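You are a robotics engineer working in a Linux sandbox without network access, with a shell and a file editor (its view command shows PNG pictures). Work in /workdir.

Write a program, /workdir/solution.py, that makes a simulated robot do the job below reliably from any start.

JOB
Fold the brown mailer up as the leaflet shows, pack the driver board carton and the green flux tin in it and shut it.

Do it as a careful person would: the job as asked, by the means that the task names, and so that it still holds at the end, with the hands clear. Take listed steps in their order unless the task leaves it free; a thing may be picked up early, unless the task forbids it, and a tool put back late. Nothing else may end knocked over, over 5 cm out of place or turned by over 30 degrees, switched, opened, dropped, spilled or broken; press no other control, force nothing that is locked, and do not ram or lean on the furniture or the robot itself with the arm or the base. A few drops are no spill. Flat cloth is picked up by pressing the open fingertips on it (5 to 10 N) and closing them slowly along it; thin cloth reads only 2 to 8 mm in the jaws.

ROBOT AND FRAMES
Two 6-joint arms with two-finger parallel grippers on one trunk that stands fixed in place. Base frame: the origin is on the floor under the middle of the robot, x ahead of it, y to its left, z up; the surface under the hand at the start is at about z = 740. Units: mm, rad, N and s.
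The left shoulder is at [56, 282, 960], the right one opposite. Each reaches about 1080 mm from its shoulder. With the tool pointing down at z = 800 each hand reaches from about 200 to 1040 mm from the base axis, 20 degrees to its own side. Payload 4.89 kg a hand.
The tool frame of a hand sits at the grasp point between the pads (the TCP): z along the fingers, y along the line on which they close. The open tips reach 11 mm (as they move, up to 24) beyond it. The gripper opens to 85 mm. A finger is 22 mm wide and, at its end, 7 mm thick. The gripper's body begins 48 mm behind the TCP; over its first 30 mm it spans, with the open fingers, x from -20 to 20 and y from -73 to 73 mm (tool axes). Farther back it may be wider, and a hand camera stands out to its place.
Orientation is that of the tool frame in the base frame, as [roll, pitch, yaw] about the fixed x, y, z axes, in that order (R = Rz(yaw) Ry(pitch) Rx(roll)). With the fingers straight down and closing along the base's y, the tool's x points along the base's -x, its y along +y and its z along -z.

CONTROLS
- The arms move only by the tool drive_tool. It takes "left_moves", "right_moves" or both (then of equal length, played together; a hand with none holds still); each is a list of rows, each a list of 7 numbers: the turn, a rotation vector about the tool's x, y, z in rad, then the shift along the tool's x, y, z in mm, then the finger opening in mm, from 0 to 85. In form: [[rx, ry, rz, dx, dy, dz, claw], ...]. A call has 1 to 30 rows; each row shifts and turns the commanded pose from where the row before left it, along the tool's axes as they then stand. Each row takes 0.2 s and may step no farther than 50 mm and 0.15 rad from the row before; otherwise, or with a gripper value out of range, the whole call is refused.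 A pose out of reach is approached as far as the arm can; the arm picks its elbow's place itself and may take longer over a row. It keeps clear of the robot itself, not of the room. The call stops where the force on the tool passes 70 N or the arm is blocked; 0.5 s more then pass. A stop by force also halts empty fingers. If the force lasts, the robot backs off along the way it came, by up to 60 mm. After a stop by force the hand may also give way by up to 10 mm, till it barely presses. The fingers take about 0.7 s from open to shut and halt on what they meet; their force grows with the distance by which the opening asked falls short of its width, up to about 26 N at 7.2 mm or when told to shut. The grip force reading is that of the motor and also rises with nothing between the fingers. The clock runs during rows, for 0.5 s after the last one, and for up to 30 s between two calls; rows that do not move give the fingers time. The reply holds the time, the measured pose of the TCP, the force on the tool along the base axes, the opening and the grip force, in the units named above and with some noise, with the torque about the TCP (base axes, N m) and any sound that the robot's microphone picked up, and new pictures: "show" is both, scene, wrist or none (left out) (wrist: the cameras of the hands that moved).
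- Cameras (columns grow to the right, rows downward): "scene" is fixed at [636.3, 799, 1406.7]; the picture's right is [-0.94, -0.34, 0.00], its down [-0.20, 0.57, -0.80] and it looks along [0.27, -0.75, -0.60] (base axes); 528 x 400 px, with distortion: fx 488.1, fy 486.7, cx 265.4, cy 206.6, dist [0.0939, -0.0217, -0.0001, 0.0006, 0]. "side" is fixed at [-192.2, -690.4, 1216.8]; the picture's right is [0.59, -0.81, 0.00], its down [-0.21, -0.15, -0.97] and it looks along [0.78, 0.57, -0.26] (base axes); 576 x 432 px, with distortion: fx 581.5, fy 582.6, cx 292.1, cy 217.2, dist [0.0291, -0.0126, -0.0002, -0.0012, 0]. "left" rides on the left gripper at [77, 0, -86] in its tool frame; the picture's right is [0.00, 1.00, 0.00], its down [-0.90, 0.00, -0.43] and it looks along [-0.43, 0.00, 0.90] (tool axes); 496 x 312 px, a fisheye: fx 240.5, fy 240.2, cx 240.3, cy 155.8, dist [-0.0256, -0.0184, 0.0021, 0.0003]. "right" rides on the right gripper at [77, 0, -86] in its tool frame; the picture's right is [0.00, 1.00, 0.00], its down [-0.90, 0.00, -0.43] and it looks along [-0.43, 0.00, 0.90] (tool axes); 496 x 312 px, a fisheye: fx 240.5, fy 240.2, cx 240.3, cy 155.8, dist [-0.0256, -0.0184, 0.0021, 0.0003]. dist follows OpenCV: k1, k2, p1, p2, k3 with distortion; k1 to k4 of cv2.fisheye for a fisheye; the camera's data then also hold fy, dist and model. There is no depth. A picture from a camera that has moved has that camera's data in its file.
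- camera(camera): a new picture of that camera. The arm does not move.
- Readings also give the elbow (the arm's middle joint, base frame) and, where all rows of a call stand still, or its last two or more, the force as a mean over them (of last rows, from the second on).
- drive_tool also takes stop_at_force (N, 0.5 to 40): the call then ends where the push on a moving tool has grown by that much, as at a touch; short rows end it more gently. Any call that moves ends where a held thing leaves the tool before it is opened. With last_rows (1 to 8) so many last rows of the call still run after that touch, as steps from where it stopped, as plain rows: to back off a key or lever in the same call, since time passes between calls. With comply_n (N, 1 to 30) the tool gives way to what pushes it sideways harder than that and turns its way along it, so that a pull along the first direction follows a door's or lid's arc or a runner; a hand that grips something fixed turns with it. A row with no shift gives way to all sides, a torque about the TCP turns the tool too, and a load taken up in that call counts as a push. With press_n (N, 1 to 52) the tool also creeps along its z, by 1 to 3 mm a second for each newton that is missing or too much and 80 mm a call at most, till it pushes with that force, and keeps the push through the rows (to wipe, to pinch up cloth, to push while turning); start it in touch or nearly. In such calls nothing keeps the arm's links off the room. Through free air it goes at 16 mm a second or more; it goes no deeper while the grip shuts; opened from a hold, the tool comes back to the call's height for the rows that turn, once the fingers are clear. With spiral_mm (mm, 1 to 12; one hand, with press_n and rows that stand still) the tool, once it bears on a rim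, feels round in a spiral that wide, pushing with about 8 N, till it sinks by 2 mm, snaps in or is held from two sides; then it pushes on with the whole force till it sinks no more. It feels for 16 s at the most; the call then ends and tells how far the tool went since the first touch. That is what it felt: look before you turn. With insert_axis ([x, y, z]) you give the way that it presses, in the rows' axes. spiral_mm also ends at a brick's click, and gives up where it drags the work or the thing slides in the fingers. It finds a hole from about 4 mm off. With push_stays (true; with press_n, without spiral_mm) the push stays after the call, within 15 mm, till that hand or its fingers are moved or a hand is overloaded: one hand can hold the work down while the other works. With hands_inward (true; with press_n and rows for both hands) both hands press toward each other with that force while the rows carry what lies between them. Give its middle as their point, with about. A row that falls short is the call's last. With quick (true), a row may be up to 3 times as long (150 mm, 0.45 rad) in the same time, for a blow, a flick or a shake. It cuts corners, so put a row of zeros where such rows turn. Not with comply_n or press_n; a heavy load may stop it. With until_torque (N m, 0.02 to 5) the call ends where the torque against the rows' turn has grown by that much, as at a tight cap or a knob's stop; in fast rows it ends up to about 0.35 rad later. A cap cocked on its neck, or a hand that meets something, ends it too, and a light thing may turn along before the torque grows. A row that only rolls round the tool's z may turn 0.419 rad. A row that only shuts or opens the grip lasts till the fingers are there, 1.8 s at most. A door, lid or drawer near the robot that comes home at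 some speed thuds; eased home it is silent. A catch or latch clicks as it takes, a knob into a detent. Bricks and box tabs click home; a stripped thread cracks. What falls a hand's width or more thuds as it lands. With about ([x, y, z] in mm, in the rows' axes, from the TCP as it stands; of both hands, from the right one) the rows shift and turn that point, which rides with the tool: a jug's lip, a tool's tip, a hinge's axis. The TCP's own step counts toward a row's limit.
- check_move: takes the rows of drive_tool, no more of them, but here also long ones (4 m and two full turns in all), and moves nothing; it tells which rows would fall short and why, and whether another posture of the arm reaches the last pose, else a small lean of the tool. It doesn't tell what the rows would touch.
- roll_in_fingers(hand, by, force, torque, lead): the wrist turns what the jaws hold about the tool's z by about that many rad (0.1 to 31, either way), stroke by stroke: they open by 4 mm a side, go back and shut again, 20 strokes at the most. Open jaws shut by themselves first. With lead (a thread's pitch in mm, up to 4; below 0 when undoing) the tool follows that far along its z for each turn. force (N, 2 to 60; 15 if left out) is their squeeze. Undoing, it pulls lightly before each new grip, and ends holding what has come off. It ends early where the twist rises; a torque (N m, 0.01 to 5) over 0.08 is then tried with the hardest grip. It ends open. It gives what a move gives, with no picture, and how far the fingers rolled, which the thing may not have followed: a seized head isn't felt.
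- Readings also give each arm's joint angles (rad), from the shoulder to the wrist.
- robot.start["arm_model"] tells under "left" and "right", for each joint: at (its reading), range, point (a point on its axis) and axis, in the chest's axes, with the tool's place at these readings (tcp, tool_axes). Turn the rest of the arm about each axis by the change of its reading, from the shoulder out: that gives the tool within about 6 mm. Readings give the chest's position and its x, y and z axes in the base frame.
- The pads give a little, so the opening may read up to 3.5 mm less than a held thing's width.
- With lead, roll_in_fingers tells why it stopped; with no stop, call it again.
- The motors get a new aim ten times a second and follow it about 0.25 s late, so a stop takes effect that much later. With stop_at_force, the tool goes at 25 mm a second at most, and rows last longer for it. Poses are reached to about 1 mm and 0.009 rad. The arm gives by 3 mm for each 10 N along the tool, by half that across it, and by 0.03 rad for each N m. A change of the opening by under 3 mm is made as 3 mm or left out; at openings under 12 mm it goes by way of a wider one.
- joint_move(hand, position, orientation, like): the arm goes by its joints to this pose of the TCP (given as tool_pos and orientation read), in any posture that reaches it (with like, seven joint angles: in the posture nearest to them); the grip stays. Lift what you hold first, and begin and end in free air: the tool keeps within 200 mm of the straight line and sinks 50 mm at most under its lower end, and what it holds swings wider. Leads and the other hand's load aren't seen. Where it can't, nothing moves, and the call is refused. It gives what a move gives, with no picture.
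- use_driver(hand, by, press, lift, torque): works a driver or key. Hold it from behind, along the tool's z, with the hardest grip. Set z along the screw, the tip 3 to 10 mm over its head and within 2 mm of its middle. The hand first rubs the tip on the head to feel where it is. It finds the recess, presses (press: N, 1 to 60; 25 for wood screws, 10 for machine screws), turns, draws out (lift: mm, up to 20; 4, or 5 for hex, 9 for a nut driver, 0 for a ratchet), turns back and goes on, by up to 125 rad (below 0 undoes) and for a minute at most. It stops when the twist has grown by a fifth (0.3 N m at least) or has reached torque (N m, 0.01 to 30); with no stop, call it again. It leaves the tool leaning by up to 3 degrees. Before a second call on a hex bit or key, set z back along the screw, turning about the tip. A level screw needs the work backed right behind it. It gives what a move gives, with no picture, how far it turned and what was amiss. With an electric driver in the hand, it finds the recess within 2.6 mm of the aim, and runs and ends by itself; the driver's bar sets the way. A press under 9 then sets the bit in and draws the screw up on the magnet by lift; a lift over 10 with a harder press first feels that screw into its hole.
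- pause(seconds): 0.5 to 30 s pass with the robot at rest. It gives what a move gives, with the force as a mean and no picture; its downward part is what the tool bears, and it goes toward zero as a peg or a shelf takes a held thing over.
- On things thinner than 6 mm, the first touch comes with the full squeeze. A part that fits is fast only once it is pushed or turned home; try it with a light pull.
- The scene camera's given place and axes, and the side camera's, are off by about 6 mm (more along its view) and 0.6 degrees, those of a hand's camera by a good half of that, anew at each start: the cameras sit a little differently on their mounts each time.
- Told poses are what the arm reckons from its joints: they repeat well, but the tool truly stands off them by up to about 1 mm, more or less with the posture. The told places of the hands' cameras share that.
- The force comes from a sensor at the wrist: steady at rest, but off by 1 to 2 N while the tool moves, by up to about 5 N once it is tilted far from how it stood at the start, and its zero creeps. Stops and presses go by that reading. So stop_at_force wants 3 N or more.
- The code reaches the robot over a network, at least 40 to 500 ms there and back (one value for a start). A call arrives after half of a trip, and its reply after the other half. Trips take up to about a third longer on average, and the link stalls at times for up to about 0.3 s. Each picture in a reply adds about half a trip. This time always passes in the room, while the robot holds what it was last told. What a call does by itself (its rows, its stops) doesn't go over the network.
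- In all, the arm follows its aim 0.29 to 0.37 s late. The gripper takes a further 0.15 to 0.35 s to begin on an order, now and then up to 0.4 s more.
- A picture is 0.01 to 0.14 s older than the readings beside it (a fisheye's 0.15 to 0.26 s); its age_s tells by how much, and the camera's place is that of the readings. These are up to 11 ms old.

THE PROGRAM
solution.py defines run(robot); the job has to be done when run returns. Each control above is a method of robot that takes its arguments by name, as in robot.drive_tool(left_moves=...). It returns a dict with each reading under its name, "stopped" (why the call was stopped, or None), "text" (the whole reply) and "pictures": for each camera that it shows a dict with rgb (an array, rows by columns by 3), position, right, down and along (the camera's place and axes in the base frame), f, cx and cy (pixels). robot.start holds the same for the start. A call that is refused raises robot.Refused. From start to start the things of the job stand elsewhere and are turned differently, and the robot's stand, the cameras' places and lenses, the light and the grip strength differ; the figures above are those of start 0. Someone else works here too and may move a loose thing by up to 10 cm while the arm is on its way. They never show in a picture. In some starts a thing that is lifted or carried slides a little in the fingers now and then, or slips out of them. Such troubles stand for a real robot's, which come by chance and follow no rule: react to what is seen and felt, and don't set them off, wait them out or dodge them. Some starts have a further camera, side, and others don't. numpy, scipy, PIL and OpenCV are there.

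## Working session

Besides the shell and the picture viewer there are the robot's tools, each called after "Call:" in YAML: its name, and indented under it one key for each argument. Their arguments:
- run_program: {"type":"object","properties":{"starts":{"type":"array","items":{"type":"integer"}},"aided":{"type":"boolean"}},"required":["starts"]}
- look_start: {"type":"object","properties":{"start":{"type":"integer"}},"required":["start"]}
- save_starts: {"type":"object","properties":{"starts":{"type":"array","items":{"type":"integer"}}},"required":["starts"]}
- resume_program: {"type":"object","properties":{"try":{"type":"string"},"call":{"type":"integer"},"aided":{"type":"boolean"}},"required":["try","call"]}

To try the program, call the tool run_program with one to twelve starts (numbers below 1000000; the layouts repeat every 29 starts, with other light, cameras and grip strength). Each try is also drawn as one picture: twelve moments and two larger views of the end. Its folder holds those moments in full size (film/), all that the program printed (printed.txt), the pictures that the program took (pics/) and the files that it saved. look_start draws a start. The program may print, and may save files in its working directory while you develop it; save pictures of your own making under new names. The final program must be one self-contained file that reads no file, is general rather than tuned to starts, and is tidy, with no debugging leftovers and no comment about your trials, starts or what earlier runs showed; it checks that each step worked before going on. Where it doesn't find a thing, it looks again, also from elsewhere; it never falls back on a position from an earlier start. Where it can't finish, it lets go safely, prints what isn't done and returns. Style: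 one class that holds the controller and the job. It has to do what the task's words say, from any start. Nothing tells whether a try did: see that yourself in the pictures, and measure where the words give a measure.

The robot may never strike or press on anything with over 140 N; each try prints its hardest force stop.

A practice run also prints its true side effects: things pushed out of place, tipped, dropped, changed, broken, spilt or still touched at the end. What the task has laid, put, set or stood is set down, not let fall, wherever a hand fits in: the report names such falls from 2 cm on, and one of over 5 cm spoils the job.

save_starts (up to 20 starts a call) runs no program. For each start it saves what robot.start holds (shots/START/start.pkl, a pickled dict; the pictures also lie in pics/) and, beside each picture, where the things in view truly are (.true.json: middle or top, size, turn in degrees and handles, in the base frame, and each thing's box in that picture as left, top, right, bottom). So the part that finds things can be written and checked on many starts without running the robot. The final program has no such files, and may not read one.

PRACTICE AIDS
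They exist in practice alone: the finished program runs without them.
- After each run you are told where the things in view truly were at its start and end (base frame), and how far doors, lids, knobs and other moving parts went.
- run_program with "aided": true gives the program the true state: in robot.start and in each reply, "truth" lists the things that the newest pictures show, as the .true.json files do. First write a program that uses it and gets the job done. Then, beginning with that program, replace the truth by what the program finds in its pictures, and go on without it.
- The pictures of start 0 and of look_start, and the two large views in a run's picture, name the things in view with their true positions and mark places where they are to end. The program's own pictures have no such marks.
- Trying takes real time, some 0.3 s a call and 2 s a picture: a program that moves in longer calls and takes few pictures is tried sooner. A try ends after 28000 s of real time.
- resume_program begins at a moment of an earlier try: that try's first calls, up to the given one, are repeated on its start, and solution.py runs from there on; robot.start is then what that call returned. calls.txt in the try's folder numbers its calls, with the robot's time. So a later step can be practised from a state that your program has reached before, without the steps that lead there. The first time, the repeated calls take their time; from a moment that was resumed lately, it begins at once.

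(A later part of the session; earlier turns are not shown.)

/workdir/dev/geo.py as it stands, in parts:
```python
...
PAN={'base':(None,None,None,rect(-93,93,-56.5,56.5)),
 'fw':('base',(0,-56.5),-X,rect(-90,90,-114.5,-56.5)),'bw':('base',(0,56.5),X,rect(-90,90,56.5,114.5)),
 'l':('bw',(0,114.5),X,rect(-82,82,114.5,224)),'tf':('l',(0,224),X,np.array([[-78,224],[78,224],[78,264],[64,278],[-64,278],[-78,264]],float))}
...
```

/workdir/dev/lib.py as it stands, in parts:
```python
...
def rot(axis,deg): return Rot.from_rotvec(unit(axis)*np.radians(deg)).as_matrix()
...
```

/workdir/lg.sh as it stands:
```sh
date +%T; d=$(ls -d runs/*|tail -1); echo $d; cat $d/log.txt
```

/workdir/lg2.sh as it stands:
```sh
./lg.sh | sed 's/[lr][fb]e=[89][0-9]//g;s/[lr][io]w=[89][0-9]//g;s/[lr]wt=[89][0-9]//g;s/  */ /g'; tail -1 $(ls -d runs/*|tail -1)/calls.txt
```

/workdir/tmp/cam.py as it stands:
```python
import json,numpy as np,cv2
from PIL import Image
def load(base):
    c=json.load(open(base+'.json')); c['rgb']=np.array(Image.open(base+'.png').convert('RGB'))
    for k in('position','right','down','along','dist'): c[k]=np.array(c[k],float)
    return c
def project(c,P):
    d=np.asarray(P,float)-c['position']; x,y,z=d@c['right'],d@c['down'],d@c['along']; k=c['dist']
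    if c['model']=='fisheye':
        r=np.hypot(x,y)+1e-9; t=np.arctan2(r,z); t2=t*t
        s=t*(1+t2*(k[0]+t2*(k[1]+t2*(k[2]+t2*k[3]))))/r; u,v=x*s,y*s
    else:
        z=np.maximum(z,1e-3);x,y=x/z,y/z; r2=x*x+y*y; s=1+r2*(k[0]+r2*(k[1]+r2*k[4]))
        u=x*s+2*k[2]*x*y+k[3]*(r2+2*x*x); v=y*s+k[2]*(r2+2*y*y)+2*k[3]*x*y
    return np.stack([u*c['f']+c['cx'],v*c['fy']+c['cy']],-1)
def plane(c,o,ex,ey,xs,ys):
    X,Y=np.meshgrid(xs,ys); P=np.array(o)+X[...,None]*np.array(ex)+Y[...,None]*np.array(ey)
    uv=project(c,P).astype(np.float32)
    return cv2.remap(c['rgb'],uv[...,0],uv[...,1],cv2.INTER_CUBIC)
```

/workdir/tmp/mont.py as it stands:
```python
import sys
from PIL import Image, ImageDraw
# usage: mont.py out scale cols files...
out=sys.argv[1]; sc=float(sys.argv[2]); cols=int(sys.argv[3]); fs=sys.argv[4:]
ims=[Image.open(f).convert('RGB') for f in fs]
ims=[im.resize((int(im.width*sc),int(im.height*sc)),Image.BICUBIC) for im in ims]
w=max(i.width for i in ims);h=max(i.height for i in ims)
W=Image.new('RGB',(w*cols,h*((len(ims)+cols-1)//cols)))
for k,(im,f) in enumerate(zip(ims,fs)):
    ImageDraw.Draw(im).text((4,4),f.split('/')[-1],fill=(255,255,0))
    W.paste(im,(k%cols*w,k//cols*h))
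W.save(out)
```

```bash
cd /workdir; ./lg2.sh | grep -v 'hardest press\|stops so far' | tail -n +8
```

```text
[flap] 359s L(0.1 41.3 159.6)g36e(0 -0 2)F(0.4 -0.2 3.0) RF(-1 -2 25) |box(-1 0 1)0 bw=90 fw=90 llW=99 l=6 rlW=99 tf=107
[see] 359s LF(0 -0 3) RF(-1 -2 25) |box(-1 0 1)0 bw=90 fw=90 llW=99 l=6 rlW=99 tf=107
[50.0] 364s L(-0.3 -12.3 119.6)g38e(-0 -0 2)F(-0.6 -0.1 3.9) RF(-0 -1 24) |box(-1 0 1)1 bw=91 fw=90 llW=99 l=37 rlW=99 tf=111
[see] 364s LF(-1 -0 4) RF(-0 -1 24) |box(-1 0 1)1 bw=91 fw=90 llW=99 l=37 rlW=99 tf=111
[32] 367s L(-0.2 -24.4 93.3)g44e(-0 -1 2)F(-1.5 -0.2 3.3) RF(-0 -1 24) |box(-1 0 1)1 bw=91 fw=90 llW=99 l=54 rlW=99 tf=110
[see] 367s LF(-2 -0 3) RF(-0 -1 24) |box(-1 0 1)1 bw=91 fw=90 llW=99 l=54 rlW=99 tf=110
[26] 370s L(-0.3 -25.5 83.7)g46F(-0.1 -0.9 4.6) RF(-0 -1 24) |box(-1 0 1)0 bw=91 fw=90 llW=99 l=60 rlW=99 tf=111
[see] 370s LF(-0 -1 5) RF(-0 -1 24) |box(-1 0 1)0 bw=91 fw=90 llW=99 l=60 rlW=99 tf=111
[20] 372s L(-0.2 -25.7 73.6)g48F(-3.1 -1.0 2.3) RF(0 -1 24) |box(-1 0 1)0 bw=91 fw=90 llW=99 l=66 rlW=99 tf=111
[see] 372s LF(-3 -1 2) RF(0 -1 24) |box(-1 0 1)0 bw=91 fw=90 llW=99 l=66 rlW=99 tf=111
stopped in row 3 (left hand): the held thing left the tool; the commanded pose is now the measured one
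[fwd] 374s L(-0.3 -36.5 78.3)g44F(-0.4 0.3 0.4) RF(0 -1 24) STOP row 3 (left hand): the held thing left the tool; the commanded pose i |box(-1 0 1)1 bw=91 fw=90 llW=99 l=70 rlW=99 tf=103
[see] 374s LF(-0 0 0) RF(0 -1 24) STOP row 3 (left hand): the held thing left the tool; the commanded pose i |box(-1 0 1)1 bw=91 fw=90 llW=99 l=70 rlW=99 tf=103
[fwd] 376s L(-0.1 -43.4 70.8)g50F(-0.9 1.7 1.7) RF(-0 -1 24) |box(-1 0 1)1 bw=91 fw=90 llW=99 l=77 rlW=99 tf=100
[see] 376s LF(-1 2 2) RF(-0 -1 24) |box(-1 0 1)1 bw=91 fw=90 llW=99 l=77 rlW=99 tf=100
[down] 380s L(0.0 -50.0 52.8)g50F(0.6 0.5 3.8) RF(0 -1 24) |box(-1 0 1)1 fw=89 llW=99 l=91 rlW=99 tf=88
[see] 380s LF(1 0 4) RF(0 -1 24) |box(-1 0 1)1 fw=89 llW=99 l=91 rlW=99 tf=88
[up] 382s L(0.1 -50.1 71.2)g50F(-0.4 0.4 -0.4) RF(0 -1 24) |box(-1 0 1)1 fw=89 llW=99 l=91 rlW=99 tf=88
[see] 382s LF(-0 0 -0) RF(0 -1 24) |box(-1 0 1)1 fw=89 llW=99 l=91 rlW=99 tf=88
[up] 384s L(-0.1 -65.9 111.3)g50F(0.3 0.6 -0.3) RF(0 -1 24) |box(-1 0 1)1 bw=91 fw=89 llW=99 l=91 rlW=99 tf=88
[see] 384s LF(0 1 -0) RF(0 -1 24) |box(-1 0 1)1 bw=91 fw=89 llW=99 l=91 rlW=99 tf=88
[see] 390s LF(0 1 -0) RF(0 -1 24) |box(-1 0 1)1 bw=91 fw=89 llW=99 l=91 rlW=99 tf=89
220 390.7 s camera
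```

View /workdir/runs/030_start3/film.png

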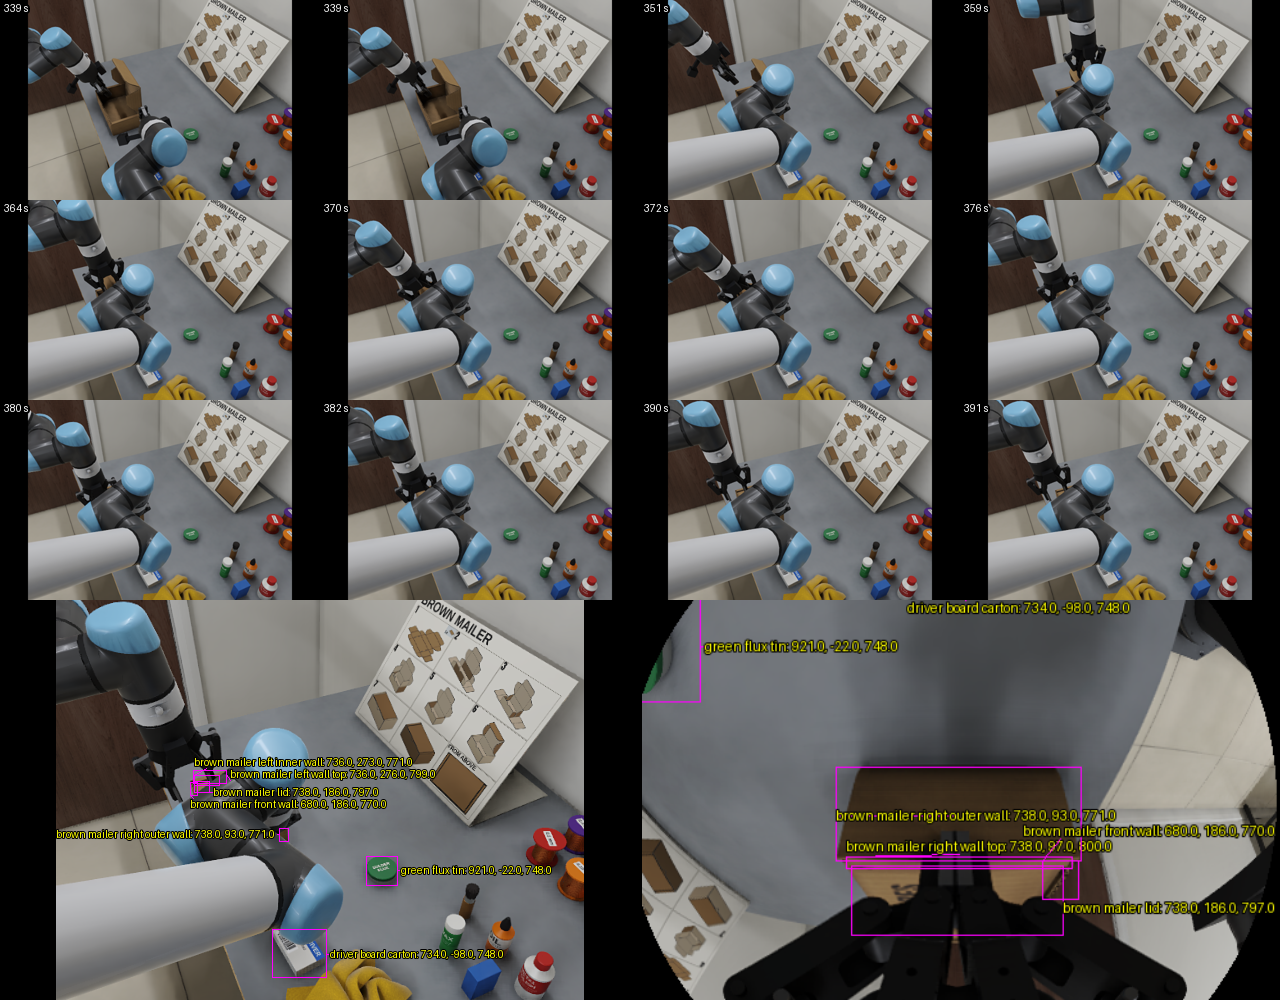

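```bash
cd /workdir; cp dev/lib.py dev/lib_030.py; ls shots/0 shots/0/pics; python3 - <<'E'
import json,glob,numpy as np,cv2,sys
sys.path.insert(0,'dev')
from geo import PAN,rot,Z
T={}
for s in range(29):
    d={}
    for f in sorted(glob.glob(f'shots/{s}/pics/*.true.json')):
        j=json.load(open(f)); j=j if isinstance(j,list) else j.get('things',j)
        for t in j: d[t['name']]=t
    T[s]=d
json.dump(T,open('tmp/truth.json','w'))
print({k:{a:b for a,b in v.items() if a!='box'} for k,v in T[0].items() if k in('brown mailer','green flux tin','driver board carton','brown mailer lid')})
names=sorted({n for d in T.values() for n in d if 'mailer' not in n}); print(names)
for n in('brown mailer','brown mailer lid','brown mailer front wall','green flux tin','driver board carton'):
    print(n,{(tuple(d[n].get('size',[])),d[n]['centre'][2]) for d in T.values() if n in d})
E
```

```text
shots/0:
pics
start.pkl

shots/0/pics:
000_left.json
000_left.png
000_left.true.json
000_right.json
000_right.png
000_right.true.json
000_scene.json
000_scene.png
000_scene.true.json
000_side.json
000_side.png
000_side.true.json
{'brown mailer': {'name': 'brown mailer', 'centre': [824.0, 223.0, 741.0], 'size': [186.0, 113.0, 3.0], 'yaw': 135.0, 'tilt': 0, 'foot_top_z': [740.0, 743.0]}, 'driver board carton': {'name': 'driver board carton', 'centre': [660.0, -75.0, 748.0], 'size': [78.0, 48.0, 17.0], 'yaw': 8.0, 'tilt': 0, 'foot_top_z': [740.0, 757.0]}, 'green flux tin': {'name': 'green flux tin', 'centre': [816.0, -208.0, 748.0], 'size': [51.0, 51.0, 17.0], 'yaw': -89.0, 'tilt': 0, 'foot_top_z': [740.0, 757.0]}, 'brown mailer lid': {'name': 'brown mailer lid', 'centre': [704.0, 102.0, 741.0], 'moves': 'turns', 'axis': [-0.71, 0.7, 0.0], 'pivot': [743.0, 141.0, 741.0], 'now': -0.0, 'shut_open':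 [90.0, 0.0]}}
['blue polishing block', 'driver board carton', 'duster', 'dusting brush', 'green flux tin', 'green wax stick', 'metal polish bottle', 'orange oil bottle']
brown mailer {((186.0, 113.0, 3.0), 741.0)}
brown mailer lid {((), 741.0)}
brown mailer front wall {((), 741.0)}
green flux tin {((51.0, 51.0, 17.0), 748.0)}
driver board carton {((78.0, 48.0, 17.0), 748.0)}
```

```bash
cd /workdir; python3 tmp/mont.py tmp/m.png 0.62 6 $(for i in $(seq 0 28); do echo shots/$i/pics/000_left.png; done)
```

```text
(no output)
```

View /workdir/tmp/m.png

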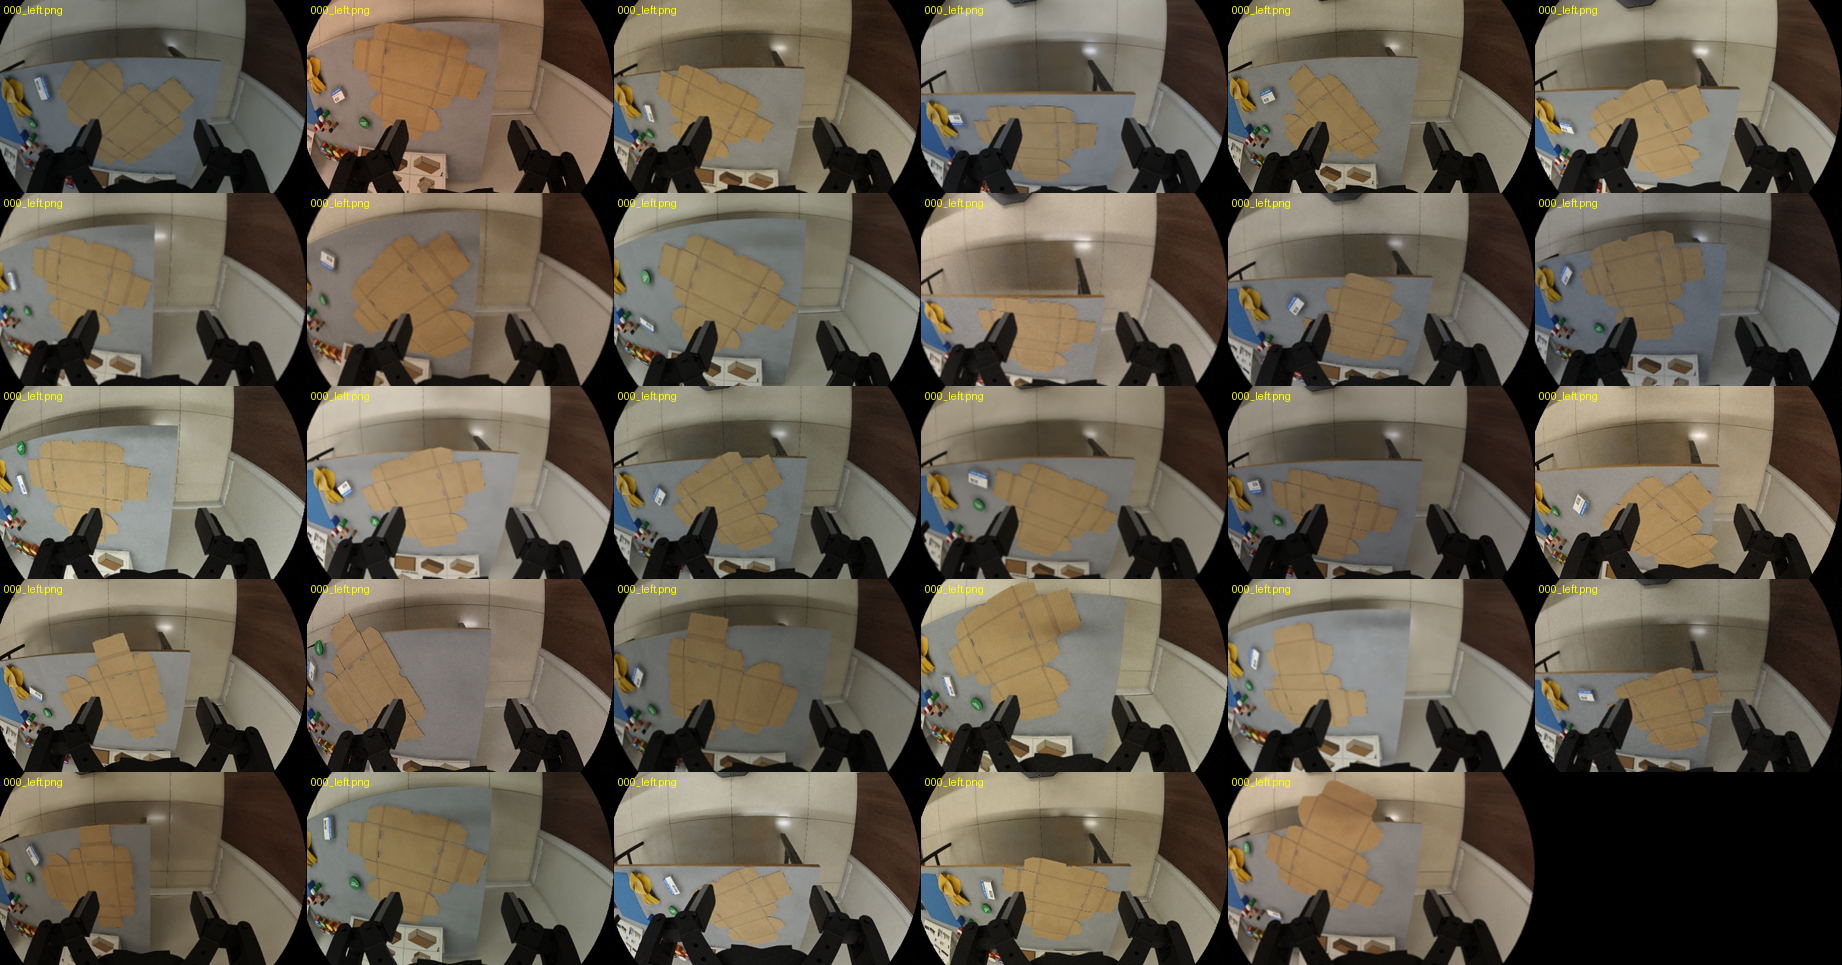

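```bash
cd /workdir; cat > tmp/t4.py <<'E'
import json,numpy as np,cv2,sys
sys.path.insert(0,'dev'); sys.path.insert(0,'tmp')
from geo import PAN,rot,Z
import cam
T=json.load(open('tmp/truth.json')); tiles=[]
xs=np.arange(1200,500,-3.); ys=np.arange(600,-400,-3.)
for s in range(29):
    d=T[str(s)]; ims=[cam.plane(cam.load(f'shots/{s}/pics/000_{h}'),(0,0,740),(0,1,0),(1,0,0),ys,xs) for h in('left','right')]
    im=np.where((ys>0)[None,:,None],ims[0],ims[1]).copy(); px=lambda x,y:(int((600-y)/3),int((1200-x)/3))
    m=d['brown mailer']; e=d['duster']['centre'][0]-109
    Q=rot(Z,-90)
    for n,p in PAN.items():
        P=np.c_[p[3],np.zeros(len(p[3]))]@Q.T+[e+43,195,0]; cv2.polylines(im,[np.int32([px(*q[:2]) for q in P])],True,(255,0,255),1)
    for n in('green flux tin','driver board carton'): cv2.circle(im,px(*d[n]['centre'][:2]),12,(255,0,0),1)
    cv2.putText(im,f"{s} {m['yaw']:.0f}",(3,16),0,0.55,(255,255,0),2); tiles.append(im)
tiles.append(tiles[0]*0)
cv2.imwrite('tmp/m.png',np.vstack([np.hstack(tiles[i*6:i*6+6]) for i in range(5)])[...,::-1])
E
python3 tmp/t4.py
```

```text
Traceback (most recent call last):
  File "/workdir/tmp/t4.py", line 10, in <module>
    m=d['brown mailer']; e=d['duster']['centre'][0]-109
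                           ~^^^^^^^^^^
KeyError: 'duster'
```

View /workdir/tmp/m.png

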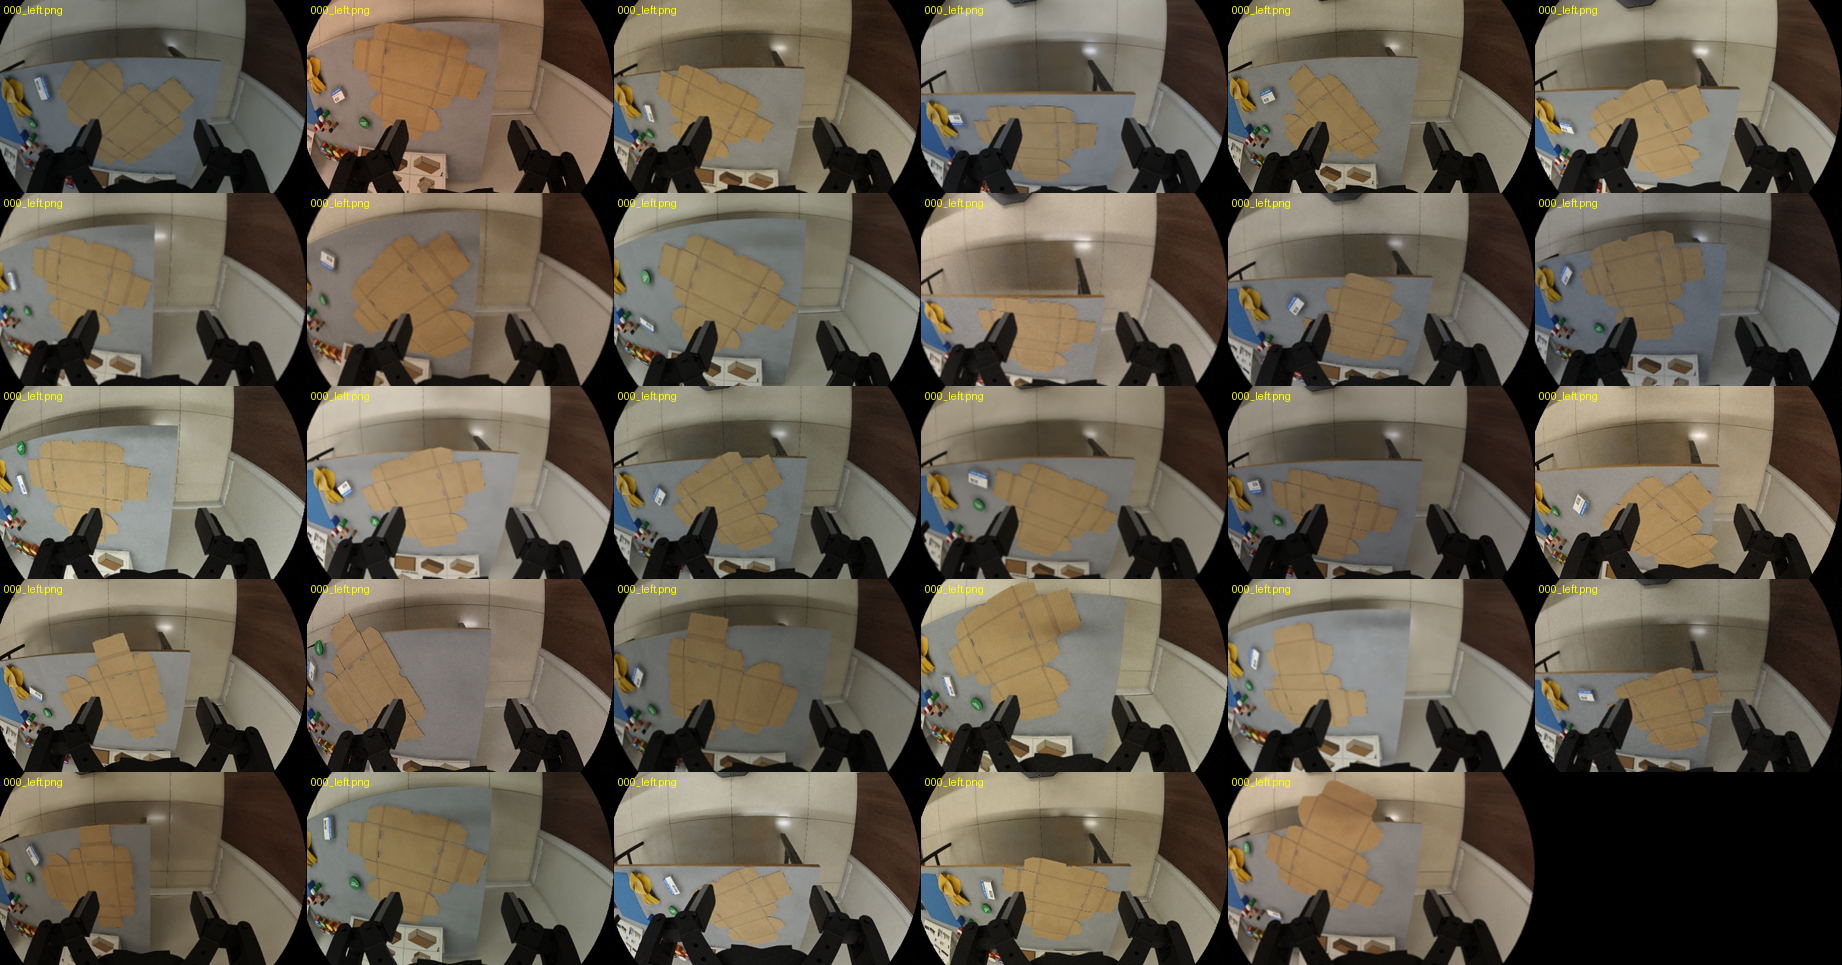

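```bash
cd /workdir; sed -i "s/e=d\['duster'\]\['centre'\]\[0\]-109/e=d.get('duster',{'centre':[724]})['centre'][0]-109/" tmp/t4.py; python3 tmp/t4.py && python3 - <<'E'
import json
T=json.load(open('/workdir/tmp/truth.json'))
for s,d in T.items():
    g=lambda n:[int(v) for v in d[n]['centre'][:2]] if n in d else None
    print(s,g('brown mailer'),int(d['brown mailer']['yaw']),'C',g('driver board carton'),int(d['driver board carton']['yaw']),'T',g('green flux tin'),'D',g('duster'))
E
```

```text
0 [824, 223] 135 C [660, -75] 8 T [816, -208] D [699, -276]
1 [710, 229] -106 C [798, -104] 108 T [921, 0] D [699, -276]
2 [771, 81] -117 C [798, -213] 175 T [919, -271] D [750, -376]
3 [785, 204] -89 C [734, -98] -85 T [921, -22] D [749, -226]
4 [805, 206] -146 C [703, -70] 106 T [880, -169] D [699, -276]
5 [707, 183] -65 C [731, -139] 86 T [947, -32] D [699, -276]
6 [730, 256] -108 C [731, -113] 2 T [879, -75] D [699, -276]
7 [797, 158] -55 C [670, -90] -116 T [819, -199] D [699, -376]
8 [770, 260] -118 C [930, -110] -118 T [720, -13] D [699, -276]
9 [754, 293] -96 C [935, 95] 23 T [1008, -11] D None
10 [851, 157] 74 C [685, -52] 135 T [949, -81] D [699, -326]
11 [724, 96] -82 C [709, -199] 130 T [955, -103] D [749, -376]
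12 [777, 140] -97 C [794, -138] -176 T [654, -84] D [749, -326]
13 [758, 60] -76 C [760, -244] -66 T [908, -137] D [750, -376]
14 [718, 197] -62 C [714, -55] 136 T [998, -37] D [699, -276]
15 [746, 235] -114 C [638, -20] 72 T [747, -55] D [699, -276]
16 [738, 250] -104 C [661, -45] -84 T [810, 16] D [699, -226]
17 [825, 279] -49 C [757, 52] -42 T [808, -137] D [749, -276]
18 [797, 234] -165 C [799, -185] -116 T [899, -158] D [749, -326]
19 [783, 170] -156 C [713, -127] 137 T [641, -27] D [749, -276]
20 [810, 173] -14 C [762, -85] 136 T [905, -69] D [749, -226]
21 [691, 151] -71 C [838, -108] 178 T [907, 15] D [699, -276]
22 [887, 91] 92 C [703, -114] 145 T [824, -215] D [700, -326]
23 [756, 135] -72 C [724, -169] 91 T [974, -172] D [749, -426]
24 [794, 308] -180 C [660, 24] 26 T [767, -57] D [699, -276]
25 [754, 256] -106 C [650, -42] -7 T [859, 34] D [699, -276]
26 [788, 125] -64 C [713, -118] -162 T [852, -165] D [750, -326]
27 [738, 189] -105 C [728, -94] 177 T [829, -141] D [749, -326]
28 [731, 262] 62 C [952, -17] -98 T [628, -53] D [700, -176]
```

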